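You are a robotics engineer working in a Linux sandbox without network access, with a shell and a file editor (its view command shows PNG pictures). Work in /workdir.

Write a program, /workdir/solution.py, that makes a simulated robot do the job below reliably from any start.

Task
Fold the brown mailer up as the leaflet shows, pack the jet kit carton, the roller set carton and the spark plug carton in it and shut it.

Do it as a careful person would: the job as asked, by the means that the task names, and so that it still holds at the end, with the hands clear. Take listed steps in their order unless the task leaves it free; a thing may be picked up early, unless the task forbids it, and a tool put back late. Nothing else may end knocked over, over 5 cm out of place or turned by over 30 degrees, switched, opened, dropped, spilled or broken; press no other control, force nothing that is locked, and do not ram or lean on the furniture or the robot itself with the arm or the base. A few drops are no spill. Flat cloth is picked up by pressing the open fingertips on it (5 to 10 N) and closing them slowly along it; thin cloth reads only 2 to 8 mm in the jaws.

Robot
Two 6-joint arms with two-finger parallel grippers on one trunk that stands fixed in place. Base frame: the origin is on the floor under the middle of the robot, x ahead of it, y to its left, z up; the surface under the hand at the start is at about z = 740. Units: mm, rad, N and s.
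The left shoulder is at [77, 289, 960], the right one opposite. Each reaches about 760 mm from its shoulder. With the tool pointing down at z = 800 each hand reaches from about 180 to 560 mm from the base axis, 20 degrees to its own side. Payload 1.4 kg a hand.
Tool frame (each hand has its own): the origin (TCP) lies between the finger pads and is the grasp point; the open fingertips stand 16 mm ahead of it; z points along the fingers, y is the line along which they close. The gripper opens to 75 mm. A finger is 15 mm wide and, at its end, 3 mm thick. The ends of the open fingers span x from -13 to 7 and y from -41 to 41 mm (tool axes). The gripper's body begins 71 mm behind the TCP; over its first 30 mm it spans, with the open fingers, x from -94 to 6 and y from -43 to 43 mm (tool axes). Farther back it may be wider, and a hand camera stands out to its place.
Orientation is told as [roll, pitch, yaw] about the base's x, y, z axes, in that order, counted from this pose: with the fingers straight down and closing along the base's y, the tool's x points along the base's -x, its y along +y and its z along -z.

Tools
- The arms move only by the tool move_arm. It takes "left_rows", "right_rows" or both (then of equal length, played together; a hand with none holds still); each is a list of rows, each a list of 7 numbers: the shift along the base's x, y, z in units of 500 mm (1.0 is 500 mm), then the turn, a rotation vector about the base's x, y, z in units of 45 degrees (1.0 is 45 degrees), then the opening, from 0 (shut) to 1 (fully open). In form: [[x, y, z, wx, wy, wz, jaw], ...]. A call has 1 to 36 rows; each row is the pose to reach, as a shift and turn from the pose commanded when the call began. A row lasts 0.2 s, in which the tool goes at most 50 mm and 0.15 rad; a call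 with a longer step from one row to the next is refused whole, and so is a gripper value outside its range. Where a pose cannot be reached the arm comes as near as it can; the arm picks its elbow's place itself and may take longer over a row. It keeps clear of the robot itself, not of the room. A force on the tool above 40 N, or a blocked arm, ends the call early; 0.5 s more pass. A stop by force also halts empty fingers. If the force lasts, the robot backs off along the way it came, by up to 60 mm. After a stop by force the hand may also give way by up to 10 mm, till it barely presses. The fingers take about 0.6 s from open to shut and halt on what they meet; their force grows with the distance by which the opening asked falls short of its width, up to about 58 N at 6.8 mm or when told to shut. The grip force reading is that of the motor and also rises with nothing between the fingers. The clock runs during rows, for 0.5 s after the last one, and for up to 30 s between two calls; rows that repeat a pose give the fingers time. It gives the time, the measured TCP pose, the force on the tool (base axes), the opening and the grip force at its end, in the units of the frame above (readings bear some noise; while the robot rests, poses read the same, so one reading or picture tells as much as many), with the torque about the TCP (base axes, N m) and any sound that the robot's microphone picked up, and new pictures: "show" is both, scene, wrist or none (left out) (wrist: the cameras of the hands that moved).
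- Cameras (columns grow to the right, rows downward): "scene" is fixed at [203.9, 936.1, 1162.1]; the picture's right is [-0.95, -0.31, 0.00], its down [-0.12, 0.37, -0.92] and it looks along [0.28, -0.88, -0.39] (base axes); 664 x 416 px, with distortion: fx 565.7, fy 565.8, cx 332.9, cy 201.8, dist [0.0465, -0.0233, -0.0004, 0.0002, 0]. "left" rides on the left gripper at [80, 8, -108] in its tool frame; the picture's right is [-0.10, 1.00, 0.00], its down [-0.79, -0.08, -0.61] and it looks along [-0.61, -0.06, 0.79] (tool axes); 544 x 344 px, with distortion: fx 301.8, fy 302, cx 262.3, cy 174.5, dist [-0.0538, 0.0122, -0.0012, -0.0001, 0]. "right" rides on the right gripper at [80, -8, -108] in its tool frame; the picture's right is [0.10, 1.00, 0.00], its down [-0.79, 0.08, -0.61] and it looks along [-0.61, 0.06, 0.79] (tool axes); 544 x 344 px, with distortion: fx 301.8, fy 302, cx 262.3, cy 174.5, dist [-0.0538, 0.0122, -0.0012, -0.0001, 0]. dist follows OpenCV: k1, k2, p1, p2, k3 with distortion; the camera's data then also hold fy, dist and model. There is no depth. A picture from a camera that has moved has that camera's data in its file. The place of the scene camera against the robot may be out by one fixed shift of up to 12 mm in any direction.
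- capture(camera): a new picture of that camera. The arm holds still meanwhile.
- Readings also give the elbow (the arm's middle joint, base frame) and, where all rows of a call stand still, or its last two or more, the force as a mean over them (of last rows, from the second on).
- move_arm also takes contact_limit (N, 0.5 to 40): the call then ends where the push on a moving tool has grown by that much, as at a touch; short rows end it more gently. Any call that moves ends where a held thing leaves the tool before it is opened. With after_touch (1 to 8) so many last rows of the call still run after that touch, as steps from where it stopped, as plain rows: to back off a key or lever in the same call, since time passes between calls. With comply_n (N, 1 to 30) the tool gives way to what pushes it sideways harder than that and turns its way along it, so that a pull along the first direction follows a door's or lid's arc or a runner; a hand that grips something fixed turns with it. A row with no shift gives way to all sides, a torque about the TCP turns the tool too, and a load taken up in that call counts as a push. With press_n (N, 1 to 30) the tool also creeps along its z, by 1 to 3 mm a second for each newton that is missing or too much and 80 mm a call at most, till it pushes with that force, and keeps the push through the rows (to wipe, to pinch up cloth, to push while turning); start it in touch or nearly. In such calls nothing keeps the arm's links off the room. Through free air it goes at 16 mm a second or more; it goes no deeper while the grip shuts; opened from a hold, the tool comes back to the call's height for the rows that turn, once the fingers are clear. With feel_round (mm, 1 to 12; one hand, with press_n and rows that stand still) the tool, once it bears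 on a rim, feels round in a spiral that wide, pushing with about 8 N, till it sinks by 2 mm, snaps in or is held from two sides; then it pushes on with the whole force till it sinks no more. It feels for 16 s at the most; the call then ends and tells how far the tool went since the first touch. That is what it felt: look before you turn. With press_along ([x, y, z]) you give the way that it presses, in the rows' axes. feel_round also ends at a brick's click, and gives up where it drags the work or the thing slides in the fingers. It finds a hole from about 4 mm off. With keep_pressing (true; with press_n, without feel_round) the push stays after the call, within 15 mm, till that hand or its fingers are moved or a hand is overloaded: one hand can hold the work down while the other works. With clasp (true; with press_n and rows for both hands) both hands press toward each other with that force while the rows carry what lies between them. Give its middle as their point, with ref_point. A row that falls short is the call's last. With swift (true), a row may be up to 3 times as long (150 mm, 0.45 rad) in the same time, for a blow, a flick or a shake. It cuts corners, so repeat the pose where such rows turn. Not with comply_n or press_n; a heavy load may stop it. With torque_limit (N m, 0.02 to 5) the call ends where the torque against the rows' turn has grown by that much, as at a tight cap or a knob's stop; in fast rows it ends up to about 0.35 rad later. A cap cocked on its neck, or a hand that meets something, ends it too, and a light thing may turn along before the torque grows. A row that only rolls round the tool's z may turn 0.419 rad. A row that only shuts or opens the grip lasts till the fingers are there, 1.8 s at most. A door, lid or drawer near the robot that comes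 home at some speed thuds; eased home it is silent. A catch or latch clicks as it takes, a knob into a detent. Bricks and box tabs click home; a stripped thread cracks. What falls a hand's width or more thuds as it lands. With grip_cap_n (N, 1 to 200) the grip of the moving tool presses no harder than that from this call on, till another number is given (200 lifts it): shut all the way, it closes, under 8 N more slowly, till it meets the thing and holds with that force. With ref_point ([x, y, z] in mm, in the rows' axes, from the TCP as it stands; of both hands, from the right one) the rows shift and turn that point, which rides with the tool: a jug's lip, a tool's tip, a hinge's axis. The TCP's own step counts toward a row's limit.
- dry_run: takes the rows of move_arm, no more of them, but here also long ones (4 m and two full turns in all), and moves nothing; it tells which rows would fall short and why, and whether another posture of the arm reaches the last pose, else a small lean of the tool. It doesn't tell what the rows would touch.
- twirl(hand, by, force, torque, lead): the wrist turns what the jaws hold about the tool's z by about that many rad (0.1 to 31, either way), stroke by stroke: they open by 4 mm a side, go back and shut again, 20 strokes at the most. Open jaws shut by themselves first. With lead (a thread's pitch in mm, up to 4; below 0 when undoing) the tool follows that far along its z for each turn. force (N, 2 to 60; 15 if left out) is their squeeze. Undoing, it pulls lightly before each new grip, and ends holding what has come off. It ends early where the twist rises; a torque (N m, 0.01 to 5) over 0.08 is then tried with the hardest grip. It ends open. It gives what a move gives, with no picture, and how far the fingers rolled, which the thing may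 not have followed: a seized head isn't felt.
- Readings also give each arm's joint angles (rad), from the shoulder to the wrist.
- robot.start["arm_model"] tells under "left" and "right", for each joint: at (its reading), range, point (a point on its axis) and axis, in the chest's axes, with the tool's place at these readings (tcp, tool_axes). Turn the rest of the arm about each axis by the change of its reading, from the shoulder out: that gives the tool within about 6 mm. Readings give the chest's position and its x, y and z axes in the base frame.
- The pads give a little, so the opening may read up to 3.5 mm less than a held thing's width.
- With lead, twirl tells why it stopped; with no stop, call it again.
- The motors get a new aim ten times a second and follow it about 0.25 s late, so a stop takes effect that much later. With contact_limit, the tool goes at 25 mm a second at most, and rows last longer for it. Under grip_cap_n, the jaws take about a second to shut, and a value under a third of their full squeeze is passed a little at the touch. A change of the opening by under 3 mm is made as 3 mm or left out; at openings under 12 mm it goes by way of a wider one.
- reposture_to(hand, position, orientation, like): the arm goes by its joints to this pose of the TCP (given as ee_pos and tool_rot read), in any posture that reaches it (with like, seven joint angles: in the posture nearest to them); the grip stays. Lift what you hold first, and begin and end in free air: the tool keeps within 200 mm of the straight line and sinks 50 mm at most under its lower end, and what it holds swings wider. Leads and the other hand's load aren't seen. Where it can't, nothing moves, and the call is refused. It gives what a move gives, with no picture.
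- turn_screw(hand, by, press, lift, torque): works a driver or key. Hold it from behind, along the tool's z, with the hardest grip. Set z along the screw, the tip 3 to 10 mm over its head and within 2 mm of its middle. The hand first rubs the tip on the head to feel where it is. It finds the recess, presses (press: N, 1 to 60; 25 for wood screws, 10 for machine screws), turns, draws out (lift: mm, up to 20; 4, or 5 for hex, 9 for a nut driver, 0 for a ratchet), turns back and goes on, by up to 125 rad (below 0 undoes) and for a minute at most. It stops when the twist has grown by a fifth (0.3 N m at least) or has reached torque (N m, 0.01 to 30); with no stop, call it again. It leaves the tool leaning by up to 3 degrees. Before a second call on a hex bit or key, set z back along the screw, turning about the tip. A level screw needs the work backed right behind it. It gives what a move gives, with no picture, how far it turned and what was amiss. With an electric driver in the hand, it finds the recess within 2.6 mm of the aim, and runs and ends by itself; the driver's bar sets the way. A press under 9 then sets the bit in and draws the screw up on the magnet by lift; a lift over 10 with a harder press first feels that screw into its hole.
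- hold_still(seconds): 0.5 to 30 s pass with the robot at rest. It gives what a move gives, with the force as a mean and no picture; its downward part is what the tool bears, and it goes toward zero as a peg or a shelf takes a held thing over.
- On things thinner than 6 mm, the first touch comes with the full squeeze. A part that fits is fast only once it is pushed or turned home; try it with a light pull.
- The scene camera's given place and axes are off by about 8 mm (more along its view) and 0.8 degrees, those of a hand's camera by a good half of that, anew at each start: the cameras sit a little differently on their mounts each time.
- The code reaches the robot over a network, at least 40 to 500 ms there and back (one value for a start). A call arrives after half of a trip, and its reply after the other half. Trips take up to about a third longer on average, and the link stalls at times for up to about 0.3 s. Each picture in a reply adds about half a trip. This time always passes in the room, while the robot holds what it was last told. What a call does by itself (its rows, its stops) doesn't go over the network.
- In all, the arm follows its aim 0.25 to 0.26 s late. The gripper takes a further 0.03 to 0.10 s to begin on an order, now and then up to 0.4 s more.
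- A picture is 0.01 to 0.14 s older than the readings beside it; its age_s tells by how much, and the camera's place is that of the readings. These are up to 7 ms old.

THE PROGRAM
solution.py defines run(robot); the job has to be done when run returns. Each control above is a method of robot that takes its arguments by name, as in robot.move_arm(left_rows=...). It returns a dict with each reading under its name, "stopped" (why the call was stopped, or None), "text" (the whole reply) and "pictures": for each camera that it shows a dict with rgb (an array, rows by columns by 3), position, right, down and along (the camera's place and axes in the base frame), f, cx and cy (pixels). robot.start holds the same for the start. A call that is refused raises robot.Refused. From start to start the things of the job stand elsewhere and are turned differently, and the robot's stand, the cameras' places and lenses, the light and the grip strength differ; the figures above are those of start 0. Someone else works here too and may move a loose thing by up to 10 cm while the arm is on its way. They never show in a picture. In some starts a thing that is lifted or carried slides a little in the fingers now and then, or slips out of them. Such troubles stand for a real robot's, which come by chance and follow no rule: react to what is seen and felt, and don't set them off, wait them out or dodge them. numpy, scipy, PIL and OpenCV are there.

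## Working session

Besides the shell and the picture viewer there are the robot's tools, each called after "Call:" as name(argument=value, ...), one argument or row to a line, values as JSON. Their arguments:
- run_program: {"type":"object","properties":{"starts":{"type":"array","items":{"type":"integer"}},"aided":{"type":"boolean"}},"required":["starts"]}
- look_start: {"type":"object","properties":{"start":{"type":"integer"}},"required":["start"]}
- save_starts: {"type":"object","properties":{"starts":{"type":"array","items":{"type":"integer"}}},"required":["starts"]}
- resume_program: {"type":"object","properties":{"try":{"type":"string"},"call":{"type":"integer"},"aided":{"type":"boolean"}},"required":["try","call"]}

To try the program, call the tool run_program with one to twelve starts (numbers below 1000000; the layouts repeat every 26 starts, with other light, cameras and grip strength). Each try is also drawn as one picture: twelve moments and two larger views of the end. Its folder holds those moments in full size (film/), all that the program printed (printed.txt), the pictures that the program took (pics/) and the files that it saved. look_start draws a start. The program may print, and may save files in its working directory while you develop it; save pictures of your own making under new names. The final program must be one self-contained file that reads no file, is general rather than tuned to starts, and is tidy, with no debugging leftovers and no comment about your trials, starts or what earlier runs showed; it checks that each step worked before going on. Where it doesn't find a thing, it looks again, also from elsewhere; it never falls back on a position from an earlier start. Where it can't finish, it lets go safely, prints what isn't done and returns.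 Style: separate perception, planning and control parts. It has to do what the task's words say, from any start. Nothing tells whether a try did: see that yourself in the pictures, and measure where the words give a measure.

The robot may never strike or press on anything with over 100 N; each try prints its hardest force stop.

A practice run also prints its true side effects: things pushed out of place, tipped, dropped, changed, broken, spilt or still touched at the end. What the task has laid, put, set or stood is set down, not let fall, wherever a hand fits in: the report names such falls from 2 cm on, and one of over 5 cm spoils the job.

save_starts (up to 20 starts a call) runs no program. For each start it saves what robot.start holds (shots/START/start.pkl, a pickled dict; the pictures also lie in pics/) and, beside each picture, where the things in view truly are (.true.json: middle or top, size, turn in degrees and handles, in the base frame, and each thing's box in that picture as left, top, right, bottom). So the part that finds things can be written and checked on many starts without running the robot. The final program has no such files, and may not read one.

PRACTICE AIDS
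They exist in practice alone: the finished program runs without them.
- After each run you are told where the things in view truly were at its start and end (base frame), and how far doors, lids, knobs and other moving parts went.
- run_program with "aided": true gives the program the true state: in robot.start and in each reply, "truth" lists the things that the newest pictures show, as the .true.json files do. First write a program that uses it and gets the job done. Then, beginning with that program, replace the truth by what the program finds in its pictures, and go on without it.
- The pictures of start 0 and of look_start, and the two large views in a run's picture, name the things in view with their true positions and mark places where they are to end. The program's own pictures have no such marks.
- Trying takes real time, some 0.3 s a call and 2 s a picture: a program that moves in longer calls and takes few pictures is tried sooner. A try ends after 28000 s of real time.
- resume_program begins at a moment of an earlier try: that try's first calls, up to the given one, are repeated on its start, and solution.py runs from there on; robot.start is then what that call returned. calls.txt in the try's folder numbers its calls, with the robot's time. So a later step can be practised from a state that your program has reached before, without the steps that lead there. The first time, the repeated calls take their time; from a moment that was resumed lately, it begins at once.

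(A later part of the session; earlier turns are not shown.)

```bash
cd /workdir && cat src/10_head.py src/20_arm.py src/25_things.py
```

```text
"""Folds a flat mailer, packs three cartons into it and shuts it.

Parts: models (arms, hands, mailer, cartons), perception, planning, control, skills, and the job.
Units are mm, N and degrees; joint angles are in rad.  The mailer's frame has its origin on the table
under the middle of the base, u toward the lid, v to the left and z up.
"""
import copy
import re
from collections import namedtuple
from contextlib import contextmanager, suppress
from functools import partial
from itertools import product

import cv2
import numpy as np
from scipy.optimize import least_squares
from scipy.spatial.distance import cdist
from scipy.spatial.transform import Rotation

cv2.setNumThreads(1)

TABLE = 740.0
HANDS = ("left", "right")
CAMERAS = (*HANDS, "scene")
SIGN = {"left": 1, "right": -1}
OTHER = {"left": "right", "right": "left"}
UP = np.array([0.0, 0.0, 1.0])
DOWNWARD = np.diag([-1.0, 1.0, -1.0])
FULL_GAP = 75.0
FINGERTIP = np.array([0.0, 0.0, 16.0])


class Trouble(Exception):
    """A step did not work."""


# ======================================================================================================
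# Geometry
# ======================================================================================================

def sind(angle):
    return np.sin(np.radians(angle))


def cosd(angle):
    return np.cos(np.radians(angle))


def vec(*values):
    return np.array(values, float)


def unit(v):
    return v / np.maximum(np.linalg.norm(v, axis=-1, keepdims=True), 1e-9)


def wrap(angle, period=360.0):
    return (angle + period / 2) % period - period / 2


def rot(rotation_vector):
    return cv2.Rodrigues(np.array(rotation_vector, float))[0]


def rotvec(matrix):
    return Rotation.from_matrix(matrix).as_rotvec()


def rot_x(angle):
    return rot([np.radians(angle), 0, 0])


def rot_y(angle):
    return rot([0, np.radians(angle), 0])


def rot_z(angle):
    return rot([0, 0, np.radians(angle)])


def hand_axes(yaw, lean_u=0.0, lean_v=0.0):
    """Tool axes of a downward hand, turned by yaw, whose wrist leans toward +u and +v."""
    return rot(np.radians([-lean_v, lean_u, 0])) @ rot_z(yaw) @ DOWNWARD


def place(pose, points):
    """Base-frame positions of points given in a frame (x, y, yaw) on the table."""
    return np.asarray(points, float) @ rot_z(pose[2]).T + vec(pose[0], pose[1], TABLE)


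def unplace(pose, points):
    return (np.asarray(points, float) - vec(pose[0], pose[1], TABLE)) @ rot_z(pose[2])


def at_height(points, z):
    return np.c_[points, np.full(len(points), float(z))]


def border_samples(polygon, spacing, margin=2.0):
    """Points along the sides of a polygon, with their outward normals."""
    following = np.roll(polygon, -1, 0)
    sense = np.sign((polygon[:, 0] * following[:, 1] - polygon[:, 1] * following[:, 0]).sum())
    points, normals = [], []
    for a, b in zip(polygon, following):
        length = np.linalg.norm(b - a)
        if length > 2 * margin + 1:
            along = (b - a) / length
            for s in np.linspace(margin, length - margin, max(2, int(length / spacing))):
                points.append(a + s * along)
                normals.append(sense * vec(along[1], -along[0]))
    return np.array(points), np.array(normals)


# ======================================================================================================
# Models
# ======================================================================================================

class Arm:
    """Calibrated kinematics of one arm.  True joint angles are the readings plus offsets."""

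    JOINTS = [0, 1, 3, 4, 5, 6]
    STIFFNESS = vec(80, 80, 80, 10, 10, 10) * 1000  # N mm / rad
    TOLERANCES = np.repeat([5, 0.5, 1.5, 3, 4, 0.9, 0.006, 0.004], [3, 3, 3, 3, 3, 2, 1, 1])  # see adjust
    MARGIN = vec(0.05, 0.05, 0.42, 0.05, 0.05, 0.05), 0.05  # the elbow stays short of straight

    def __init__(self, start, name):
        model = start["arm_model"][name]
        chest, axes = np.array(start["chest position"]), np.array(start["chest axes"])
        self.name = name
        self.home = np.array(model["at"])[self.JOINTS]
        self.range = np.array(model["range"])[self.JOINTS]
        self.points = np.array(model["point"])[self.JOINTS] @ axes + chest
        self.axes = unit(np.array(model["axis"])[self.JOINTS] @ axes)
        self.tcp = np.array(model["tcp"]) @ axes + chest
        self.tool = rot(rotvec((np.array(model["tool_axes"]) @ axes).T))
        self.offset, self.sag = np.zeros(6), 0.0
        position, tool = self.read_pose(start)
        eye, eye_axes = nominal_camera(start["pictures"][name])
        self.mount = (tool.T @ (eye - position), tool.T @ eye_axes)
        self.nominal = copy.copy(self)

    def adjust(self, errors):
        """Sets how the camera's mount, the joints, the shoulder's mount and the links differ from the nominal."""
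        camera_shift, camera_turn, offset, shift, lean, (stretch, sag) = np.split(errors, [3, 6, 12, 15, 17])
        nominal, lean = self.nominal, rot(np.radians([*lean, 0]))
        self.mount = (nominal.mount[0] + camera_shift, rot(np.radians(camera_turn)) @ nominal.mount[1])
        self.offset, self.sag = np.radians(offset), np.radians(sag)
        self.points = nominal.points[0] + shift + (1 + stretch) * (nominal.points - nominal.points[0]) @ lean.T
        self.axes, self.tool = nominal.axes @ lean.T, lean @ nominal.tool
        self.tcp = self.points[5] + lean @ (nominal.tcp - nominal.points[5])

    def read_pose(self, reading):
        turn = Rotation.from_euler("xyz", reading[self.name + "_tool_rot"]).as_matrix()
        return np.array(reading[self.name + "_ee_pos"], float), turn @ DOWNWARD

    def joints(self, reading):
        return np.array(reading[self.name + "_joint angles"])[self.JOINTS] + self.offset

    def limits(self):
        low, high = self.range.T + self.offset
        return low + self.MARGIN[0], high - self.MARGIN[1]

    def chain(self, q):
        """TCP, tool axes, joint points and joint axes."""
        turn, shift = np.eye(3), np.zeros(3)
        points, axes = np.zeros((6, 3)), np.zeros((6, 3))
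        for i in range(6):
            points[i], axes[i] = turn @ self.points[i] + shift, turn @ self.axes[i]
            turn = turn @ rot(self.axes[i] * (q[i] - self.home[i]))
            shift = points[i] - turn @ self.points[i]
        hand = turn @ self.tcp + shift - points[4]
        droop = rot(self.sag * vec(-hand[1], hand[0], 0))
        return points[4] + droop @ hand, droop @ turn @ self.tool, points, axes

    def forward(self, q):
        return self.chain(q)[:2]

    def camera(self, q):
        position, tool = self.forward(q)
        return position + tool @ self.mount[0], tool @ self.mount[1]

    def inverse(self, target, target_axes, point, q):
        """Joints that put a tool point on the target; at a limit the orientation gives way first.

        Also returns the miss, in mm plus degrees."""
        low, high = self.limits()
        q = np.clip(q, low, high)
        weight = 25.0
        for _ in range(40):
            position, tool, points, axes = self.chain(q)
            position = position + tool @ point
            error = np.r_[target - position, weight * rotvec(target_axes @ tool.T)]
            jacobian = np.vstack([np.cross(axes, position - points).T, weight * axes.T])
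            for _ in range(4):
                step = np.linalg.solve(jacobian.T @ jacobian + 10 * np.eye(6), jacobian.T @ error)
                stuck = ((q <= low) & (step < 0)) | ((q >= high) & (step > 0))
                if not stuck.any():
                    break
                jacobian[:, stuck] = 0
            if np.abs(step).max() < 2e-4:
                break
            q = np.clip(q + step * min(1, 0.3 / np.abs(step).max()), low, high)
        return q, np.linalg.norm(error[:3]) + np.degrees(np.linalg.norm(error[3:]) / weight)

    def posture(self, target, target_axes, point):
        """Like inverse, from whichever roll of the wrist serves best."""
        reach = target - self.points[0]
        seed = self.home.copy()
        seed[0] += self.axes[0][2] * (np.arctan2(reach[1], reach[0])
                                      - np.arctan2(*(self.tcp - self.points[0])[1::-1]))
        best = None
        for roll in (0.0, 1.6, -1.6):
            found = self.inverse(target, target_axes, point, np.r_[seed[:5], roll])
            if best is None or found[1] < best[1]:
                best = found
            if best[1] < 0.5:
                break
        return best

    def spheres(self, q):
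        """Centres and radii of spheres that cover the hand, its camera, the wrist and the forearm."""
        position, tool, points, _ = self.chain(q)
        hand = np.array([(0, 0, 0, 42), (-35, 0, -40, 55), (-20, 0, -85, 55), (-70, 0, -85, 55),
                         (-44, 0, -135, 45), (-44, 0, -190, 45), (35, 0, -122, 22), (87, 0, -120, 28)], float)
        centres = np.vstack([hand[:, :3] @ tool.T + position, points[4], np.linspace(points[3], points[2], 6)])
        return centres, np.r_[hand[:, 3], 50, 42, 42, 42, 50, 75, 105]

    def trunk_clearance(self, q):
        centres, radii = self.spheres(q)
        beyond = np.abs(centres) - vec(135, 370, 893)
        return (np.linalg.norm(np.maximum(beyond, 0), axis=1) - radii)[:-2].min()

    def lowest(self, q):
        centres, radii = self.spheres(q)
        return (centres[:, 2] - radii).min() - TABLE


def arm_clearance(arm, q, other, other_q):
    (a, radii_a), (b, radii_b) = arm.spheres(q), other.spheres(other_q)
    return (np.linalg.norm(a[:, None] - b, axis=2) - radii_a[:, None] - radii_b).min()


def cuboid(xs, ys, zs):
    return np.array([(x, y, z) for x in xs for y in ys for z in zs], float)


def hand_shape(gap):
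    """Convex pieces of a hand in its tool frame."""
    sections = [(0, -6, 3), (16, -20, 6), (28, -31, 10), (46, -50, 16), (66, -76, 26), (80, -94, 27)]
    pieces = [cuboid((-94, 6), (-43, 43), (-64, -101))]
    for side in (1, -1):
        cuts = [cuboid((back, 6), (side * gap / 2, side * (gap / 2 + thickness)), [16 - depth])
                for depth, back, thickness in sections]
        pieces += [np.vstack(pair) for pair in zip(cuts, cuts[1:])]
    return pieces


def mirrored(half):
    """A polygon from its half with v > 0."""
    half = np.array(half, float)
    return np.vstack([half, half[::-1] * [1, -1]])


CARD = 3.0
REAR = vec(61.5, 0, CARD / 2)  # the middle of the crease between base and back wall
OUTLINE = mirrored([
    (-124.2, 3.9), (-126.4, 7.3), (-129.8, 9.5), (-133.7, 10.3), (-133.7, 100), (-132, 100), (-129.8, 131.8),
    (-116, 156.8), (-68.4, 156.8), (-65, 151.7), (-62.5, 152), (-63, 176.3), (-59, 176.3), (-55.9, 253),
    (-44, 253.2), (-43, 255.3), (-21, 255.3), (-20, 253.1), (20, 253.1), (21, 255.3), (43, 255.3), (44, 253.2),
    (55.9, 253), (59, 176.3), (63, 176.3), (62.5, 152), (65, 151.7), (68.4, 156.8), (116, 156.8), (129.8, 131.8),
    (132, 100), (137.5, 100), (143.1, 115.4), (154, 129.7), (169, 143.3), (186.8, 155.5), (224.5, 155.5),
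    (246.7, 94), (254, 92), (254, 87.7), (301.3, 87.2), (311.1, 83.1), (317.7, 76.3), (320.5, 66.9)])


def footprint(pose):
    return place(pose, at_height(OUTLINE, 0))


Panel = namedtuple("Panel", "parent pivot outward shape")


def mailer_panels():
    """The panels of the flat blank, parents first.  Each hinges at its pivot, across its outward way."""
    panels = {
        "base": Panel(None, (0, 0), (1, 0), mirrored([(-61.5, 103.3), (61.5, 103.3)])),
        "front wall": Panel("base", (-61.5, 0), (-1, 0), mirrored([(-133.7, 100), (-61.5, 100)])),
        "back wall": Panel("base", (61.5, 0), (1, 0), mirrored([(61.5, 100), (134.7, 100)])),
        "lid": Panel("back wall", (134.7, 0), (1, 0), mirrored([(134.7, 92.3), (254.2, 92.3)])),
        "tuck": Panel("lid", (254.2, 0), (1, 0),
                      mirrored([(254.2, 87.5), (301.3, 87.2), (314, 80), (320.5, 66.9)]))}
    ear = np.array([(65, 100), (132, 100), (129.8, 131.8), (116, 156.8), (68.4, 156.8), (65, 151.7)])
    wing = [(137.5, 92.3), (246.7, 92.3), (224.5, 155.5), (186.8, 155.5), (169, 143.3), (154, 129.7),
            (143.1, 115.4)]
    for side, s in SIGN.items():
        for name, parent, shape in (
                ("front ear", "front wall", ear * [-1, 1]),
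                ("back ear", "back wall", ear),
                ("outer wall", "base", [(-63, 103.3), (63, 103.3), (63, 176.3), (-63, 176.3)]),
                ("wall top", side + " outer wall", [(-59, 176.3), (59, 176.3), (59, 183.1), (-59, 183.1)]),
                ("inner wall", side + " wall top", [(-59, 183.1), (59, 183.1), (55.9, 253.5), (-55.9, 253.5)]),
                ("wing", "lid", wing)):
            shape = np.array(shape, float) * [1, s]
            panels[f"{side} {name}"] = Panel(parent, (0, shape[0, 1]), (0, s), shape)
    return panels


PANELS = mailer_panels()
RIMS = {name: border_samples(panel.shape, 20.0)[0] for name, panel in PANELS.items()}


class Mailer:
    """Where the mailer is, how far it tips back about its rear crease, and how far each panel is folded."""

    def __init__(self, pose):
        self.pose = np.array(pose, float)
        self.angle = dict.fromkeys(PANELS, 0.0)
        self.tilt = 0.0

    def frames(self):
        """Per panel, the turn and shift that take its flat coordinates to the base frame."""
        turn = rot_z(self.pose[2]) @ rot_y(self.tilt)
        frames = {"base": (turn, place(self.pose, REAR) - turn @ REAR)}
        for name, panel in list(PANELS.items())[1:]:
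            pivot = vec(*panel.pivot, CARD / 2)
            fold = rot(vec(panel.outward[1], -panel.outward[0], 0) * np.radians(self.angle[name]))
            turn, shift = frames[panel.parent]
            frames[name] = (turn @ fold, shift + turn @ (pivot - fold @ pivot))
        return frames

    def rims(self):
        """Points all round each panel."""
        return np.vstack([at_height(RIMS[name], CARD / 2) @ turn.T + shift
                          for name, (turn, shift) in self.frames().items()])


CartonKind = namedtuple("CartonKind", "size hues saturation slot")
CARTONS = {"jet kit": CartonKind((70, 46, 17), (105, 175), 0.17, 1),
           "roller set": CartonKind((62, 44, 19), (-160, -90), 0.22, -1),
           "spark plug": CartonKind((84, 24, 21), (63, 100), 0.27, 0)}


class Carton(namedtuple("Carton", "name pose size floor")):
    """A carton whose first side runs along the pose's yaw, on a floor that high above the table."""

    def corners(self):
        length, width, height = self.size
        return place(self.pose, cuboid((-length / 2, length / 2), (-width / 2, width / 2),
                                       (self.floor, self.floor + height)))

    def footprint(self):
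        return self.corners()[[0, 2, 6, 4]]
```

```bash
cd /workdir && cat src/30_view.py src/35_table.py
```

```text
# ======================================================================================================
# Perception
# ======================================================================================================

def nominal_camera(picture):
    axes = np.array([picture["right"], picture["down"], picture["along"]]).T
    return np.array(picture["position"], float), rot(rotvec(axes))


def balanced(rgb, grey_part):
    """A picture without its colour cast, as judged from a part that is mostly grey."""
    colours = np.log(rgb[grey_part].reshape(-1, 3) + 3.0)
    cast = np.median(colours - colours.mean(1, keepdims=True), 0)
    return np.clip(rgb * np.exp(-np.clip(cast, -0.15, 0.15)), 0, 255).round().astype(np.uint8)


class View:
    """A picture and the place of its camera."""

    def __init__(self, camera, reading):
        picture = reading["pictures"][camera]
        self.camera, self.reading = camera, {**reading, "pictures": None}
        self.rgb = balanced(picture["rgb"], np.s_[-40::4, 130:450:4] if camera in HANDS else np.s_[::8, ::8])
        self.eye, self.axes = nominal_camera(picture)
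        self.size = np.array(self.rgb.shape[1::-1])
        self.focal = vec(picture["f"], picture.get("fy", picture["f"]))
        self.centre = vec(picture["cx"], picture["cy"])
        self.distortion = np.array(picture.get("dist", np.zeros(5)), float)
        self.hidden = np.zeros(self.rgb.shape[:2], np.uint8)

    def project(self, points, eye=None, axes=None):
        """Pixels of base-frame points, and whether they lie in the picture."""
        if eye is None:
            eye, axes = self.eye, self.axes
        local = (points - eye) @ axes
        depth = np.maximum(local[..., 2], 5.0)
        x, y = local[..., 0] / depth, local[..., 1] / depth
        k1, k2, p1, p2, _ = self.distortion
        r = np.minimum(x * x + y * y, 2.5)
        scale = 1 + k1 * r + k2 * r * r + 2 * np.clip(p1 * y + p2 * x, -0.01, 0.01)
        pixels = np.stack([x * scale + p2 * r, y * scale + p1 * r], -1) * self.focal + self.centre
        return pixels, (depth > 20) & (pixels > 3).all(-1) & (pixels < self.size - 4).all(-1)

    def on_plane(self, pixels, z):
        """Where the rays through pixels meet the level z."""
        matrix = np.array([[self.focal[0], 0, self.centre[0]], [0, self.focal[1], self.centre[1]], [0, 0, 1]])
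        flat = cv2.undistortPoints(np.array(pixels, float).reshape(-1, 1, 2), matrix, self.distortion)[:, 0]
        rays = at_height(flat, 1) @ self.axes.T
        return self.eye + rays * ((z - self.eye[2]) / np.minimum(rays[:, 2:], -1e-3))

    def log_colour(self, blur):
        return np.log(cv2.GaussianBlur(self.rgb.astype(np.float32), (0, 0), blur) + 10)

    def register(self, arms, scene_camera):
        """Takes the camera's calibrated place, and marks the pixels that the hands cover."""
        arm = arms.get(self.camera)
        self.eye, self.axes = arm.camera(arm.joints(self.reading)) if arm else scene_camera
        self.hidden[:] = 0
        for arm in arms.values():
            position, tool = arm.forward(arm.joints(self.reading))
            for piece in hand_shape(self.reading[arm.name + "_opening"]):
                piece = piece @ tool.T + position
                if (unit(piece - self.eye) @ self.axes[:, 2]).min() > 0.15:
                    hull = cv2.convexHull(self.project(piece)[0].astype(np.int32))
                    cv2.fillConvexPoly(self.hidden, hull, 1)
                    cv2.polylines(self.hidden, [hull], True, 1, 11)
        return self


def pick(image, pixels):
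    """Interpolated values of an image at an array of pixels."""
    flat = pixels.reshape(-1, 2).astype(np.float32)
    padded = np.resize(flat, (len(flat) // 256 + 1, 256, 2)) if len(flat) else np.zeros((1, 1, 2), np.float32)
    values = cv2.remap(image, padded, None, cv2.INTER_LINEAR, borderMode=cv2.BORDER_REPLICATE)
    return values.reshape((-1,) + image.shape[2:])[:len(flat)].reshape(pixels.shape[:-1] + image.shape[2:])


def table_grid(centre, reach, cell, z=TABLE):
    steps = np.arange(-reach, reach, cell)
    x, y = np.meshgrid(centre[0] + steps, centre[1] + steps, indexing="ij")
    return np.dstack([x, y, np.full_like(x, z)])


def search_blank(views, centre, reach, yaws, cell):
    """The pose at which the blank's outline best covers the brown pixels, and the area that agrees."""
    half = int(350 / cell)
    grid = table_grid(centre, reach + (half + 1.0) * cell, cell, TABLE + CARD)
    votes = np.zeros(grid.shape[:2], np.float32)
    for view in views:
        colour = view.log_colour(1.2)
        brown = (colour[..., 0] - colour[..., 2] > 0.24) & (colour[..., 0] - colour[..., 1] > 0.06)
        vote = np.where(brown, 1, -1) * (brown | (colour.max(2) > 4.4)) * (view.hidden == 0)
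        pixels, seen = view.project(grid)
        votes += pick(vote.astype(np.float32), pixels) * seen
    best = (None, -np.inf)
    for yaw in yaws:
        inside = np.zeros((2 * half + 1,) * 2, np.uint8)
        corners = OUTLINE @ rot_z(yaw)[:2, :2].T
        cv2.fillPoly(inside, [np.round(corners[:, ::-1] / cell + half).astype(np.int32)], 1)
        template = 2 * inside.astype(np.float32) - cv2.dilate(inside, np.ones((9, 9)))
        _, score, _, (column, row) = cv2.minMaxLoc(cv2.matchTemplate(votes, template, cv2.TM_CCORR))
        if score * cell ** 2 > best[1]:
            best = (vec(*grid[row + half, column + half, :2], yaw), score * cell ** 2)
    return best


def image_normals(view, points, tangents, outward, eye=None, axes=None):
    """Pixels of edge points, whether they are in the picture, and the edges' outward normals there."""
    pixels, seen = view.project(np.stack([points, points + tangents, points + outward]), eye, axes)
    along = pixels[1] - pixels[0]
    normals = unit(along[:, ::-1] * [1, -1])
    normals *= np.where(((pixels[2] - pixels[0]) * normals).sum(1) < 0, -1, 1)[:, None]
    return pixels[0], seen[0] & (pick(view.hidden, pixels[0]) == 0), normals


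def strongest(profiles, offsets):
    """Per row, the interpolated offset and the height of the highest peak (zero if it lies at an end)."""
    rows = np.arange(len(profiles))
    k = np.clip(profiles.argmax(1), 1, profiles.shape[1] - 2)
    before, peak, after = (profiles[rows, k + d] for d in (-1, 0, 1))
    shift = np.clip(0.5 * (before - after) / np.minimum(before - 2 * peak + after, -1e-6), -1, 1)
    return offsets[k] + shift * (offsets[1] - offsets[0]), peak * (peak >= np.maximum(before, after))


Sighting = namedtuple("Sighting", "view eye axes weight count")


def sight_blank(view, pose, reaches):
    """Fits the camera's place in the flat blank's frame to the blank's outline; None if it does not fit."""
    flat, normals = border_samples(OUTLINE, 4.0)
    points, outward = at_height(flat, CARD), at_height(normals, 0)
    warmth = cv2.GaussianBlur(view.rgb[..., 0].astype(np.float32) - view.rgb[..., 2], (0, 0), 0.7)
    eye, axes = first_eye, first_axes = unplace(pose, view.eye), rot_z(-pose[2]) @ view.axes
    prior = np.diag(1 / vec(30, 30, 30, 0.15, 0.15, 0.15) ** 2)
    nudges = np.diag([1e-2] * 3 + [1e-4] * 3)
    for reach in reaches:
        pixels, seen, across = image_normals(view, points, np.cross(outward, UP), outward, eye, axes)
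        offsets = np.arange(-reach - 1.5, reach + 1.51, 0.5)
        profiles = pick(warmth, pixels[:, None] + offsets[:, None] * across[:, None])
        shift, contrast = strongest(profiles[:, :-4] - profiles[:, 4:], offsets[2:-2])
        use = seen & (contrast > 10)
        if use.sum() < 60:
            return None
        edges = pixels + shift[:, None] * across

        def misses(change):
            moved = view.project(points[use], eye + change[:3], rot(change[3:]) @ axes)[0]
            return ((moved - edges[use]) * across[use]).sum(1)

        scale = max(0.35, reach / 5)
        for _ in range(4):
            miss = misses(np.zeros(6))
            jacobian = np.array([(misses(nudge) - miss) / nudge.sum() for nudge in nudges]).T
            weights = 1 / (2 * scale * (1 + (miss / scale) ** 2)) ** 2
            information = jacobian.T @ (weights[:, None] * jacobian)
            pull = prior @ np.r_[eye - first_eye, rotvec(axes @ first_axes.T)]
            change = -np.linalg.solve(information + prior, jacobian.T @ (weights * miss) + pull)
            eye, axes = eye + change[:3], rot(change[3:]) @ axes
    count = (np.abs(miss) < 1).sum()
    if count < max(60, 0.55 * seen.sum()):
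        return None
    spread = 4 * np.linalg.inv(information + prior) + np.diag([0.7 ** 2] * 3 + [0.003 ** 2] * 3)
    return Sighting(view, eye, axes, np.linalg.cholesky(np.linalg.inv(spread)).T, count)


FINGER_APEXES = np.array([(5.0, 39.7, 16.0), (5.0, -39.7, 16.0)])


def sight_fingertips(arm, views):
    """Pairs of an open finger's apex (tool frame) and the ray to it (camera axes), seen against the card."""
    warmth = np.sort([view.rgb[..., 0].astype(np.int16) - view.rgb[..., 2] for view in views], 0)
    warmth = warmth[-3:].mean(0).astype(np.float32)
    found = []
    for apex in FINGER_APEXES:
        patch = table_grid(apex, 12, 0.1, apex[2])
        image = pick(warmth, views[0].project(patch, *arm.mount)[0])
        finger = image < np.percentile(image, 80) / 2
        rows = np.nonzero(finger.sum(1) > 8)[0]
        if len(rows) and 50 < rows[-1] < 190 and len(rows) > rows[-1] - 5 and finger[rows[-20]].sum() < 70:
            seen = vec(patch[rows[-1], 0, 0], patch[rows[-20], finger[rows[-20]], 1].mean(), apex[2])
            found.append((apex, unit(seen - arm.mount[0]) @ arm.mount[1]))
    return found


def calibrate(arms, rounds, poses, fingertips):
    """Fits both arms' errors and the blank's pose in each round of sightings."""
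    count = 2 * len(Arm.TOLERANCES)

    def misses(x):
        rows = [x[:count]]
        for arm, part in zip(arms.values(), np.split(x[:count], 2)):
            arm.adjust(part * Arm.TOLERANCES)
            rows += [np.cross(arm.mount[1] @ ray, apex - arm.mount[0]) / 0.5
                     for apex, ray in fingertips.get(arm.name, [])]
        for sightings, pose in zip(rounds, x[count:].reshape(-1, 3)):
            for sighting in sightings:
                arm = arms[sighting.view.camera]
                eye, axes = arm.camera(arm.joints(sighting.view.reading))
                miss = sighting.weight @ np.r_[unplace(pose, eye) - sighting.eye,
                                               rotvec(rot_z(-pose[2]) @ axes @ sighting.axes.T)]
                rows.append(miss / (1 + miss @ miss / 12) ** 0.25)
        return np.concatenate(rows)

    x = least_squares(misses, np.r_[np.zeros(count), np.ravel(poses)], ftol=1e-4).x
    return list(x[count:].reshape(-1, 3)), np.median(np.abs(misses(x)))


def table_colour(views, pose):
    """The log colour of the table round the flat blank."""
    flat, normals = border_samples(cv2.convexHull(OUTLINE.astype(np.float32))[:, 0], 8.0)
    ring = place(pose, at_height(flat + 20 * normals, 0))
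    samples = []
    for view in views:
        pixels, seen = view.project(ring)
        samples += list(pick(view.log_colour(1.5), pixels)[seen & (pick(view.hidden, pixels) == 0)])
    return np.median(samples, 0) if samples else vec(4.6, 4.7, 4.7)


def relative_colour(view, table, blur):
    """Hue (degrees), saturation and log brightness, all counted from the table's colour."""
    colour = view.log_colour(blur) - table.astype(np.float32)
    red, yellow = colour[..., 0] - colour[..., 1], colour[..., 1] - colour[..., 2]
    return np.degrees(np.arctan2(yellow, red)), np.hypot(red, yellow), colour[..., 1]


class TableMap:
    """Which parts of the table are seen to be free, what stands on it, and where its front edge runs."""

    CELL, REACH, CENTRE = 5.0, 750.0, vec(350, 0)

    def __init__(self, views, colours, footprints):
        self.grid = table_grid(self.CENTRE, self.REACH, self.CELL)
        votes, counts = np.zeros((2,) + self.grid.shape[:2])
        for view in views:
            hue, saturation, brightness = relative_colour(view, colours[view.camera], 2.0)
            bare = (saturation < 0.05) & (np.abs(brightness) < 0.45)
            pixels, seen = view.project(self.grid)
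            seen &= (pick(view.hidden, pixels) == 0) & (unit(view.eye - self.grid)[..., 2] > 0.35)
            votes += seen * pick(bare.astype(np.float32), pixels)
            counts += seen * np.where(pick(brightness, pixels) < -0.3, 0.2, 1)
        free = ((votes > 0.4 * counts) | (self.distances(footprints) < 20)).astype(np.uint8)
        for operation in (cv2.MORPH_CLOSE, cv2.MORPH_OPEN):
            free = cv2.morphologyEx(free, operation, cv2.getStructuringElement(cv2.MORPH_ELLIPSE, (9, 9)))
        border = max(cv2.findContours(free, cv2.RETR_EXTERNAL, cv2.CHAIN_APPROX_NONE)[0], key=cv2.contourArea)
        free = cv2.fillPoly(np.zeros_like(free), [border], 1)
        self.inward, self.edge = self.front_edge(self.grid[border[:, 0, 1], border[:, 0, 0], :2])
        blocked = ((free == 0) & (counts >= 1) & (self.depth(self.grid) > 80)).astype(np.uint8)
        blocked = cv2.morphologyEx(blocked, cv2.MORPH_OPEN, np.ones((5, 5)))
        self.room = self.inset(1 - blocked)
        self.support = self.inset(free)

    @staticmethod
    def front_edge(border):
        """The line facing the robot along which most of the free area's border runs."""
        best = (-1, None, None)
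        for angle in range(-60, 61):
            inward = vec(cosd(angle), sind(angle))
            depths = np.sort(border @ inward)
            near = np.searchsorted(depths, depths + 15) - np.arange(len(depths))
            k = np.argmax(near - 0.5 * np.arange(len(depths)))
            if near[k] - 0.5 * k > best[0]:
                best = (near[k] - 0.5 * k, inward, depths[k] + 7)
        return best[1:]

    def depth(self, points):
        """How far points lie behind the front edge."""
        return points[..., :2] @ self.inward - self.edge

    def cells(self, points):
        return (np.asarray(points)[..., 1::-1] - self.CENTRE[::-1] + self.REACH) / self.CELL

    def read(self, layer, points):
        return pick(layer, self.cells(points))

    def distances(self, polygons):
        """A layer with the distance to the nearest of the polygons."""
        outside = np.ones(self.grid.shape[:2], np.uint8)
        for polygon in polygons:
            cv2.fillPoly(outside, [np.round(self.cells(polygon)).astype(np.int32)], 0)
        return self.inset(outside)

    def inset(self, mask):
        return np.minimum(cv2.distanceTransform(mask, cv2.DIST_L2, 5), len(mask)) * self.CELL


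Blob = namedtuple("Blob", "view centre vividness extents whole")
COMPASS = np.array([(cosd(angle), sind(angle)) for angle in range(0, 360, 10)])


def carton_blobs(view, table, name):
    """Patches of a carton's colour: their extents all round, and which of those nothing cuts off."""
    kind = CARTONS[name]
    hue, saturation, brightness = relative_colour(view, table, 1.0)
    strength = saturation * (hue > kind.hues[0]) * (hue < kind.hues[1])
    strength *= (brightness > -1.3) & (view.hidden == 0)
    mask = cv2.morphologyEx((strength > kind.saturation).astype(np.uint8), cv2.MORPH_OPEN, np.ones((2, 2)))
    count, labels = cv2.connectedComponents(cv2.dilate(mask, np.ones((9, 9))))
    cut = cv2.dilate(np.pad(view.hidden[1:-1, 1:-1], 1, constant_values=1), np.ones((7, 7)))
    blobs = []
    for label in np.nonzero(np.bincount(labels[mask > 0], minlength=count) > 40)[0]:
        patch = strength * (labels == label)
        pale, vivid = np.percentile(patch[patch > kind.saturation], (30, 70))
        pixels = np.argwhere(patch > max(kind.saturation, min(0.65 * pale, 0.45 * vivid)))[:, ::-1]
        hull = cv2.convexHull(pixels.astype(np.int32))[:, 0]
        shadow = view.on_plane(hull, TABLE + 12)[:, :2].astype(np.float32)
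        if vivid > 1.6 * kind.saturation and 400 < cv2.contourArea(shadow) < 12000:
            reach = hull @ COMPASS.T
            farthest = hull[reach.argmax(0)]
            blobs.append(Blob(view, (shadow.min(0) + shadow.max(0)) / 2, vivid, reach.max(0),
                              cut[farthest[:, 1], farthest[:, 0]] == 0))
    return blobs


def fit_carton(name, blobs, floor):
    """The carton that best fits patches of its colour, and the mean miss in mm."""
    def misses(pose, size):
        corners = Carton(name, pose, size, floor).corners()
        rows = []
        for blob in blobs:
            excess = (blob.view.project(corners)[0] @ COMPASS.T).max(0) - blob.extents
            scale = np.linalg.norm(blob.view.eye - corners.mean(0)) / blob.view.focal[0]
            rows.append(scale * np.where(blob.whole, excess, np.minimum(excess, 0)))
        return np.concatenate(rows)

    a, b, c = CARTONS[name].size
    fits = []
    for size, doubt in (((a, b, c), 1.0), ((a, c, b), 1.5), ((b, c, a), 2.0)):
        yaw = min(range(0, 180, 15), key=lambda turn: np.std(misses(np.r_[blobs[0].centre, turn], size)))
        fit = least_squares(misses, np.r_[blobs[0].centre, yaw], args=(size,), loss="soft_l1", ftol=1e-3)
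        miss = np.abs(fit.fun).sum() / sum(blob.whole.sum() for blob in blobs)
        fits.append((Carton(name, fit.x, size, floor), miss * doubt))
    return min(fits, key=lambda fit: fit[1])


def find_carton(views, colours, name, floor=0.0):
    """The carton as the views show it; None if they do not show it well enough."""
    blobs = [blob for view in views for blob in carton_blobs(view, colours[view.camera], name)]
    blobs.sort(key=lambda blob: np.linalg.norm(blob.view.eye[:2] - blob.centre) - 15 * blob.whole.sum())
    best, best_score = None, 0.0
    while blobs and blobs[0].whole.sum() >= 16:
        near = [np.linalg.norm(blob.centre - blobs[0].centre) < 45 for blob in blobs]
        group = [blob for blob, member in zip(blobs, near) if member]
        blobs = [blob for blob, member in zip(blobs, near) if not member]
        carton, miss = fit_carton(name, [b for b in group if b.view.camera == group[0].view.camera][:2], floor)
        score = min(len(group), 3) * (5.5 - miss) * group[0].vividness ** 2
        if score > best_score:
            best, best_score = carton, score
    return best
```

```bash
cd /workdir && cat src/50_plan.py src/60_control.py
```

```text
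# ======================================================================================================
# Planning
# ======================================================================================================

class World:
    """What is known to be where, and ways through it."""

    def __init__(self):
        self.mailer = self.table = None
        self.cartons = {}

    def obstacles(self):
        return self.mailer.rims() if self.mailer else np.zeros((1, 3))

    def clearances(self, arm, q, obstacles):
        """How far an arm is from the trunk's guard, the table, the obstacles and what stands on the table."""
        centres, radii = arm.spheres(q)
        room = self.table.read(self.table.room, centres) - radii if self.table else [99]
        return vec(arm.trunk_clearance(q) - 25, arm.lowest(q) - 15,
                   (cdist(centres, obstacles).min(1) - radii).min(), min(room))

    def route(self, arms, start, end):
        """Joints of both arms to pass on the way from start to end, so as to keep clear of everything."""
        obstacles = self.obstacles()

        def clearances(both):
            own = [self.clearances(arm, q, obstacles) for arm, q in zip(arms, both)]
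            return np.r_[own[0], own[1], arm_clearance(arms[0], both[0], arms[1], both[1])]

        needed = np.minimum(np.minimum(clearances(start), clearances(end)) - 4, 12)
        low, high = np.swapaxes([arm.limits() for arm in arms], 0, 1)
        moving = np.abs(end - start).max(1, keepdims=True) > 0
        random, best = np.random.default_rng(0), (-np.inf, None)
        for spread in np.linspace(0, 0.6, 80):
            via = (start + end) / 2
            via = np.where(moving, np.clip(via + spread * random.normal(size=via.shape), low, high), via)
            margin = np.inf
            for both in np.r_[np.linspace(via, start, 7)[:-1], np.linspace(via, end, 7)[1:-1]]:
                if margin > best[0]:
                    margin = min(margin, (clearances(both) - needed).min())
            if margin > best[0]:
                best = (margin, via)
            if margin >= 0:
                break
        return best[1]


SIGHT_LINE = unit(vec(0, -0.25, 1))  # in camera axes: the middle of the part that the fingers leave free


def aim_camera(arm, world, eye, target):
    """Joints that bring a hand's camera near eye and let it look at target."""
    obstacles = world.obstacles()

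    def misses(q):
        position, axes = arm.camera(q)
        return np.r_[position - eye, 600 * (axes @ SIGHT_LINE - unit(target - position)),
                     60 * (arm.forward(q)[1][:, 2] + UP), 10 * q[5],
                     5 * np.minimum(world.clearances(arm, q, obstacles) - 25, 0)]

    low, high = arm.limits()
    seed = arm.posture(eye + vec(80, 0, -124), DOWNWARD, FINGERTIP)[0]
    return least_squares(misses, np.clip(seed, low + 0.06, high - 0.06), bounds=(low + 0.05, high - 0.05),
                         ftol=1e-3, diff_step=3e-3).x


def parked(arm):
    return arm.posture(vec(300, 300 * SIGN[arm.name], 990), DOWNWARD, FINGERTIP)[0]


def calibration_tour(arm, other, pose, count):
    """Postures, as different as can be, from which a hand's camera sees the flat blank."""
    random = np.random.default_rng(count)
    low, high = arm.limits()
    middle = place(pose, vec(20, 50 * SIGN[arm.name], CARD))
    rest, other_q = parked(arm), parked(other)

    def free(start, end):
        return all(arm.trunk_clearance(q) > 45 and arm.lowest(q) > 40 and arm_clearance(arm, q, other, other_q) > 30
                   for q in np.linspace(start, end, 6)[1:])

    candidates = []
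    for _ in range(20000):
        tip = middle + random.uniform([-220, -220, 70], [120, 220, 220])
        heading = np.degrees(np.arctan2(*(tip - arm.points[0])[1::-1]))
        pitch, roll, spin = random.uniform([-55, -40, -95], [25, 40, 95])
        axes = rot_z(heading) @ rot_y(pitch) @ rot_x(roll) @ rot_z(spin) @ DOWNWARD
        eye, line = tip + axes @ (arm.mount[0] - FINGERTIP), axes @ arm.mount[1] @ SIGHT_LINE
        wrist = tip + axes @ vec(-44, 0, -230)
        if (line[2] > -0.65 or eye[2] < TABLE + 170 or np.linalg.norm(wrist - arm.points[1]) > 520
                or np.linalg.norm(eye + line * (middle[2] - eye[2]) / line[2] - middle) > 110
                or SIGN[arm.name] * (wrist - middle)[1] > 200 and abs(wrist[1]) > 330):
            continue
        q, miss = arm.posture(tip, axes, FINGERTIP)
        if miss < 0.5 and min((q - low).min(), (high - q).min()) > 0.05 and free(rest, q):
            candidates.append(q)
            if len(candidates) == 4 * count:
                break
    chosen = [rest]
    while candidates and len(chosen) <= count:
        spacing = [np.linalg.norm(np.array(chosen) - q, axis=1).min() for q in candidates]
        chosen.append(candidates.pop(int(np.argmax(spacing))))
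    tour = [chosen.pop(0)]
    while chosen:
        q = chosen.pop(int(np.argmin([np.abs(q - tour[-1]).max() for q in chosen])))
        tour += [q] if free(tour[-1], q) else [rest, q]
    return tour[1:] + [rest]


BEST_POSE = vec(386, 0, 0)


def working_area(pose):
    """Polygons that the blank and the fingertips need free while it is folded."""
    strips = [mirrored([(-30, 295), (30, 295)]), mirrored([(85, 205), (145, 205)]), mirrored([(-165, 110), (0, 110)])]
    return [place(pose, at_height(polygon, 0)) for polygon in (OUTLINE, *strips)]


def swept_area(start, end):
    return [footprint(pose) for pose in np.linspace(start, end, 12)] + working_area(end)


def working_pose(table, cartons):
    """A pose of the blank near the one that suits the arms best, on the table and clear of what stands there."""
    rim = at_height(border_samples(OUTLINE, 30.0)[0], 0)
    wrists = np.array([(u, v, 0) for u in (-100, 0, 60) for v in (-430, 430)])
    front_corners = np.array([(-61.5, -100, 0), (-61.5, 100, 0)])
    carton_corners = np.vstack([carton.footprint() for carton in cartons])

    def cost(pose):
        near = np.abs(unplace(pose, carton_corners))
        return (np.sum(((pose - BEST_POSE) / vec(12, 40, 6)) ** 2)
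                + (max(0, 15 - table.read(table.room, place(pose, rim)).min()) / 1.5) ** 2
                + (max(0, 30 - table.read(table.room, place(pose, wrists)).min()) / 8) ** 2
                + (max(0, 15 - table.depth(place(pose, front_corners)).mean()) / 4) ** 2
                + min(2, (max(0, 10 - table.depth(place(pose, vec(-140, -60, 0)))) / 10) ** 2)
                + 1.5 * ((near[:, 0] < 80) & (near[:, 1] < 310)).reshape(-1, 4).any(1).sum())

    pose = BEST_POSE
    for step in (vec(25, 60, 8), vec(6, 15, 2)):
        pose = min(pose + step * cuboid(*[range(-4, 5)] * 3), key=cost)
    return pose


def easy_axes(arm, point):
    """Tool axes in which an arm reaches a point on the table most easily."""
    reach = (point - arm.points[0])[:2]
    return grip_axes(np.degrees(np.arctan2(reach[1], reach[0])), np.interp(np.linalg.norm(reach), [380, 620], [0, 48]))


def drag_spots(arms, world, start, end):
    """For each hand, a point of the blank that it can press on from start to end; None if there is none."""
    half = [(0, 150), (0, 220), (98, 128), (-98, 128), (-100, 60), (0, 60), (195, 120)]
    options = {name: [] for name in arms}
    for (name, arm), spot in product(arms.items(), at_height(mirrored(half), 1)):
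        track = np.array([place(pose, spot) for pose in np.linspace(start, end, 3)])
        postures, misses = zip(*[arm.posture(point, easy_axes(arm, point), FINGERTIP) for point in track])
        trunk, _, _, room = np.min([world.clearances(arm, q, track) for q in postures], 0)
        if max(misses) < 1 and trunk > 30 and room > 15 and world.table.depth(track).min() > 20:
            options[name].append((spot, postures))
    pairs = [(left, right) for (left, left_qs), (right, right_qs) in product(*options.values())
             if min(map(arm_clearance, [arms["left"]] * 3, left_qs, [arms["right"]] * 3, right_qs)) > 20]
    if not pairs:
        return None
    return dict(zip(arms, min(pairs, key=lambda pair: abs(np.linalg.norm(pair[0] - pair[1]) - 300)
                              + 0.2 * np.linalg.norm(pair[0] + pair[1]))))


def grip_axes(yaw, pitch):
    """Tool axes that close across the direction yaw, with the wrist leaning back from it."""
    return rot_z(yaw) @ hand_axes(0, -pitch)


def carton_grip(arm, world, carton, pitch):
    """The better of the two ways to take a carton across its width: its cost and the hand's yaw."""
    options = []
    for yaw in (carton.pose[2], carton.pose[2] + 180):
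        q, miss = arm.posture(place(carton.pose, vec(0, 0, 6)), grip_axes(yaw, pitch), FINGERTIP)
        tight = np.maximum(10 - world.clearances(arm, q, world.obstacles()), 0)
        options.append((miss + abs(q[5]) / 4 + tight @ vec(0.2, 0, 0.1, 0.1), yaw))
    return min(options)


def free_spot(arm, world, carton, keep_clear):
    """The nearest place where a hand can set a carton down clear of the polygons, and take it again."""
    table = world.table
    usable = (table.distances(keep_clear) > 70) & (table.support > 55) & (table.room > 85)
    spots = table.grid[::3, ::3][usable[::3, ::3]][:, :2]
    heading = spots - arm.points[0, :2]
    effort = np.linalg.norm(spots - carton.pose[:2], axis=1) + 2 * np.abs(np.linalg.norm(heading, axis=1) - 380)
    for k in np.argsort(effort)[:60]:
        moved = carton._replace(pose=np.r_[spots[k], np.degrees(np.arctan2(*heading[k, ::-1]))], floor=0.0)
        if carton_grip(arm, world, moved, 30)[0] < 1:
            return moved
    return None


# ======================================================================================================
# Control
# ======================================================================================================

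class Way(namedtuple("Way", "at axes gap push", defaults=[(0.0, 0.0, 0.0)])):
    """A pose of a hand's working point, the gap of its jaws and the force that it is to exert."""

    def shifted(self, *shift):
        return self._replace(at=vec(*shift) + self.at)

    def backed(self, distance):
        return self.shifted(*-distance * self.axes[:, 2])

    def opened(self, gap):
        return self._replace(gap=gap)

    def pushing(self, *force):
        return self._replace(push=vec(*force))

    def relaxed(self):
        return self.pushing(0, 0, 0)


class Hand:
    """What one arm was last told."""

    def __init__(self, arm, reading):
        self.arm = arm
        self.point = FINGERTIP
        self.commanded = arm.read_pose(reading)
        self.aim = arm.joints(reading) - arm.offset
        self.goal = self.way_at(self.aim + arm.offset, min(reading[arm.name + "_opening"], FULL_GAP))
        self.last_row = (self.aim, self.goal.gap)

    def way_at(self, q, gap):
        position, tool = self.arm.forward(q)
        return Way(position + tool @ self.point, tool, gap, np.zeros(3))

    def use(self, point):
        self.goal = self.goal._replace(at=self.goal.at + self.goal.axes @ (point - self.point))
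        self.point = point

    def follow(self, ways, step):
        """Joint aims along straight lines; the soft joints are wound up to give the push."""
        rows = []
        q = self.aim + self.arm.offset
        for way in ways:
            last, self.goal = self.goal, way
            shift, turn, gain = way.at - last.at, rotvec(way.axes @ last.axes.T), way.push - last.push
            lengths = np.linalg.norm([shift / step, turn / 0.12, gain / 3.0], axis=1)
            count = max(1, int(np.ceil(lengths.max())))
            for share in np.arange(1, count + 1) / count:
                at = last.at + share * shift
                q, self.miss = self.arm.inverse(at, rot(share * turn) @ last.axes, self.point, q)
                _, _, points, axes = self.arm.chain(q)
                windup = np.cross(axes, at - points) @ (last.push + share * gain) / Arm.STIFFNESS
                rows.append((q - self.arm.offset + windup, way.gap))
        self.aim = q - self.arm.offset
        return rows

    def swing(self, path, gap):
        """Joint aims along a path of true joint angles."""
        self.aim, self.goal = path[-1] - self.arm.offset, self.way_at(path[-1], gap)
        return [(q - self.arm.offset, gap) for q in path]

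    def resynchronise(self, reading):
        position, tool = self.arm.read_pose(reading)
        astray = (np.linalg.norm(position - self.commanded[0]) > 7
                  or np.linalg.norm(rotvec(tool @ self.commanded[1].T)) > 0.035)
        if astray:
            self.commanded = position, tool
        return astray

    def fall_short(self, reading, distance):
        """Takes the commanded pose back toward the measured one."""
        (position, tool), (told, told_tool) = self.arm.read_pose(reading), self.commanded
        share = min(1.0, (distance + 1) / (np.linalg.norm(position - told) + 1))
        self.commanded = told + share * (position - told), rot(share * rotvec(tool @ told_tool.T)) @ told_tool

    def command(self, row):
        low, high = self.arm.range.T
        return (*self.arm.nominal.forward(np.clip(row[0], low + 0.02, high - 0.02)), row[1])


class Motion:
    """Moves the true fingertips of both hands."""

    def __init__(self, robot, world):
        self.robot, self.world = robot, world
        self.reading = robot.start
        self.arms = {name: Arm(robot.start, name) for name in HANDS}
        self.hands = {name: Hand(self.arms[name], robot.start) for name in HANDS}
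        self.sounds = ""
        self.carrying = False

    def joints(self, name):
        return self.arms[name].joints(self.reading)

    def opening(self, name):
        return self.reading[name + "_opening"]

    def where(self, name):
        return self.hands[name].way_at(self.joints(name), self.opening(name))

    def capture(self, camera):
        self.reading = {**self.reading, **self.robot.capture(camera=camera)}
        return self.reading

    def move(self, ways, step=35.0, **options):
        self.play({name: self.hands[name].follow(ways[name], step) for name in ways if ways[name]}, **options)

    def swing(self, joints, gaps=None, **options):
        """Moves through free air, and corrects the commanded pose if the hand shows it to be wrong."""
        for _ in range(2):
            start = np.array([hand.aim + hand.arm.offset for hand in self.hands.values()])
            end = np.array([joints.get(name, q) for name, q in zip(HANDS, start)])
            stops = [start, self.world.route(list(self.arms.values()), start, end), end]
            path = np.concatenate([np.linspace(a, b, 2 + int(np.abs(b - a).max() / 0.09))[1:]
                                   for a, b in zip(stops, stops[1:])])
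            self.play({name: self.hands[name].swing(path[:, HANDS.index(name)], gaps[name] if gaps else FULL_GAP)
                       for name in joints}, **options)
            if not [name for name in joints if self.hands[name].resynchronise(self.reading)]:
                return

    def reach(self, ways, **options):
        self.swing({name: self.arms[name].posture(way.at, way.axes, self.hands[name].point)[0]
                    for name, way in ways.items()}, {name: way.gap for name, way in ways.items()}, **options)

    def lag(self, name):
        return self.hands[name].goal.at - self.where(name).at

    def sweep(self, paths, stride=3, limit=6.0):
        """Follows paths against a resistance, adding force for as long as a fingertip lags."""
        extra = dict.fromkeys(paths, np.zeros(3))
        for i in range(0, max(map(len, paths.values())), stride):
            for skipped in (0, -1, -1):
                self.move({name: [way.pushing(*(extra[name] + way.push)) for way in path[i:i + stride][skipped:]]
                           for name, path in paths.items()}, step=8)
                for name in paths:
                    wanted = extra[name] + 0.15 * self.lag(name)
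                    extra[name] = unit(wanted) * min(limit, np.linalg.norm(wanted))
                if max(np.linalg.norm(self.lag(name)) for name in paths) < 5:
                    break

    def pause(self, seconds):
        self.reading = self.robot.hold_still(seconds=seconds)

    def play(self, plans, **options):
        """Runs joint aims of one or both hands together.

        A call also ends where a fold gives way in the jaws or a row falls a little short.  The robot then
        forgets what it was told, so both hands are told again and the remaining rows follow."""
        queue = [{} for _ in range(max(map(len, plans.values())))]
        for name, rows in plans.items():
            hand = self.hands[name]
            hand.last_row = rows[-1]
            for i, entry in enumerate(queue):
                entry[name] = hand.command(rows[min(i, len(rows) - 1)])
        shortfalls = 0
        for _ in range(60):
            queue = self.subdivide(queue)
            done, short = self.send(queue[:36], options)
            queue = queue[done:]
            stop = self.reading["stopped"]
            shortfalls += short > 0
            if stop and (self.carrying or "left the tool" not in stop) or short > 40 or shortfalls > 12:
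                self.accept_pose()
                raise Trouble(stop or "a pose is out of reach")
            if stop:
                resting = {name: hand.command(hand.last_row) for name, hand in self.hands.items()}
                for name in resting.keys() - plans.keys():
                    self.send(self.subdivide([{name: resting[name]}]), {})
                queue = queue or [{name: resting[name] for name in plans}]
            if not queue:
                return
        raise Trouble("the arms keep stopping")

    def subdivide(self, queue):
        """Splits rows that are longer than the robot allows."""
        rows = []
        last = {name: self.hands[name].commanded for name in queue[0]}
        for row in queue:
            steps = {name: (row[name][0] - last[name][0], rotvec(row[name][1] @ last[name][1].T)) for name in row}
            count = 1 + int(max(max(np.linalg.norm(shift) / 48, np.linalg.norm(turn) / 0.145)
                                for shift, turn in steps.values()))
            for share in np.arange(1, count + 1) / count:
                rows.append({name: (last[name][0] + share * shift, rot(share * turn) @ last[name][1], row[name][2])
                             for name, (shift, turn) in steps.items()})
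            last = row
        return rows

    def send(self, rows, options):
        """One call of the robot; returns how many rows it ran and how far the last fell short."""
        arguments = dict(options)
        for name in rows[0]:
            position, tool = self.hands[name].commanded
            arguments[name + "_rows"] = [
                np.r_[(row[name][0] - position) / 500, rotvec(row[name][1] @ tool.T) / (np.pi / 4),
                      np.clip(row[name][2] / FULL_GAP, 0, 1)].tolist() for row in rows]
        try:
            self.reading = reading = self.robot.move_arm(**arguments)
        except self.robot.Refused as refusal:
            raise Trouble(str(refusal)) from refusal
        self.sounds += str(reading.get("heard") or "")
        shortfalls = {name: (int(row), float(miss)) for name, row, miss in re.findall(
            r"(left|right) hand out of reach.*?\(row (\d+).*?short by ([\d.]+)", reading["text"])}
        ends = [row for row, _ in shortfalls.values()] + re.findall(r"row (\d+)", reading["stopped"] or "")[:1]
        done = min([len(rows), *map(int, ends)])
        for name, hand in self.hands.items():
            if reading["stopped"]:
                hand.commanded = hand.arm.read_pose(reading)
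            elif name in rows[0]:
                hand.commanded = rows[done - 1][name][:2]
                if name in shortfalls:
                    hand.fall_short(reading, shortfalls[name][1])
        return done, max([0.0] + [miss + 0.1 for _, miss in shortfalls.values()])

    def accept_pose(self):
        """Takes the present pose of both hands as their goal."""
        for name, hand in self.hands.items():
            hand.aim = self.joints(name) - hand.arm.offset
            hand.goal = hand.way_at(self.joints(name), hand.goal.gap)
            hand.last_row = (hand.aim, hand.goal.gap)

    def withdraw(self):
        """Sets down what is carried, lets go of everything and lifts the hands."""
        self.accept_pose()
        for name, hand in self.hands.items():
            hand.use(FINGERTIP)
            with suppress(Trouble):
                while (hand.goal.gap == 0 and self.opening(name) > 15 and hand.goal.at[2] > TABLE + 8
                       and self.lag(name)[2] > -7):
                    self.move({name: [hand.goal.shifted(0, 0, -6)]})
                self.move({name: [self.where(name).opened(self.opening(name) + 16)] * 3}, grip_cap_n=200)
        for name, hand in self.hands.items():
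            height = hand.goal.at[2] - TABLE
            with suppress(Trouble):
                self.move({name: [hand.goal.backed(35 if height < 90 else 70).shifted(0, 0, max(0, 100 - height))]}, 15)
```

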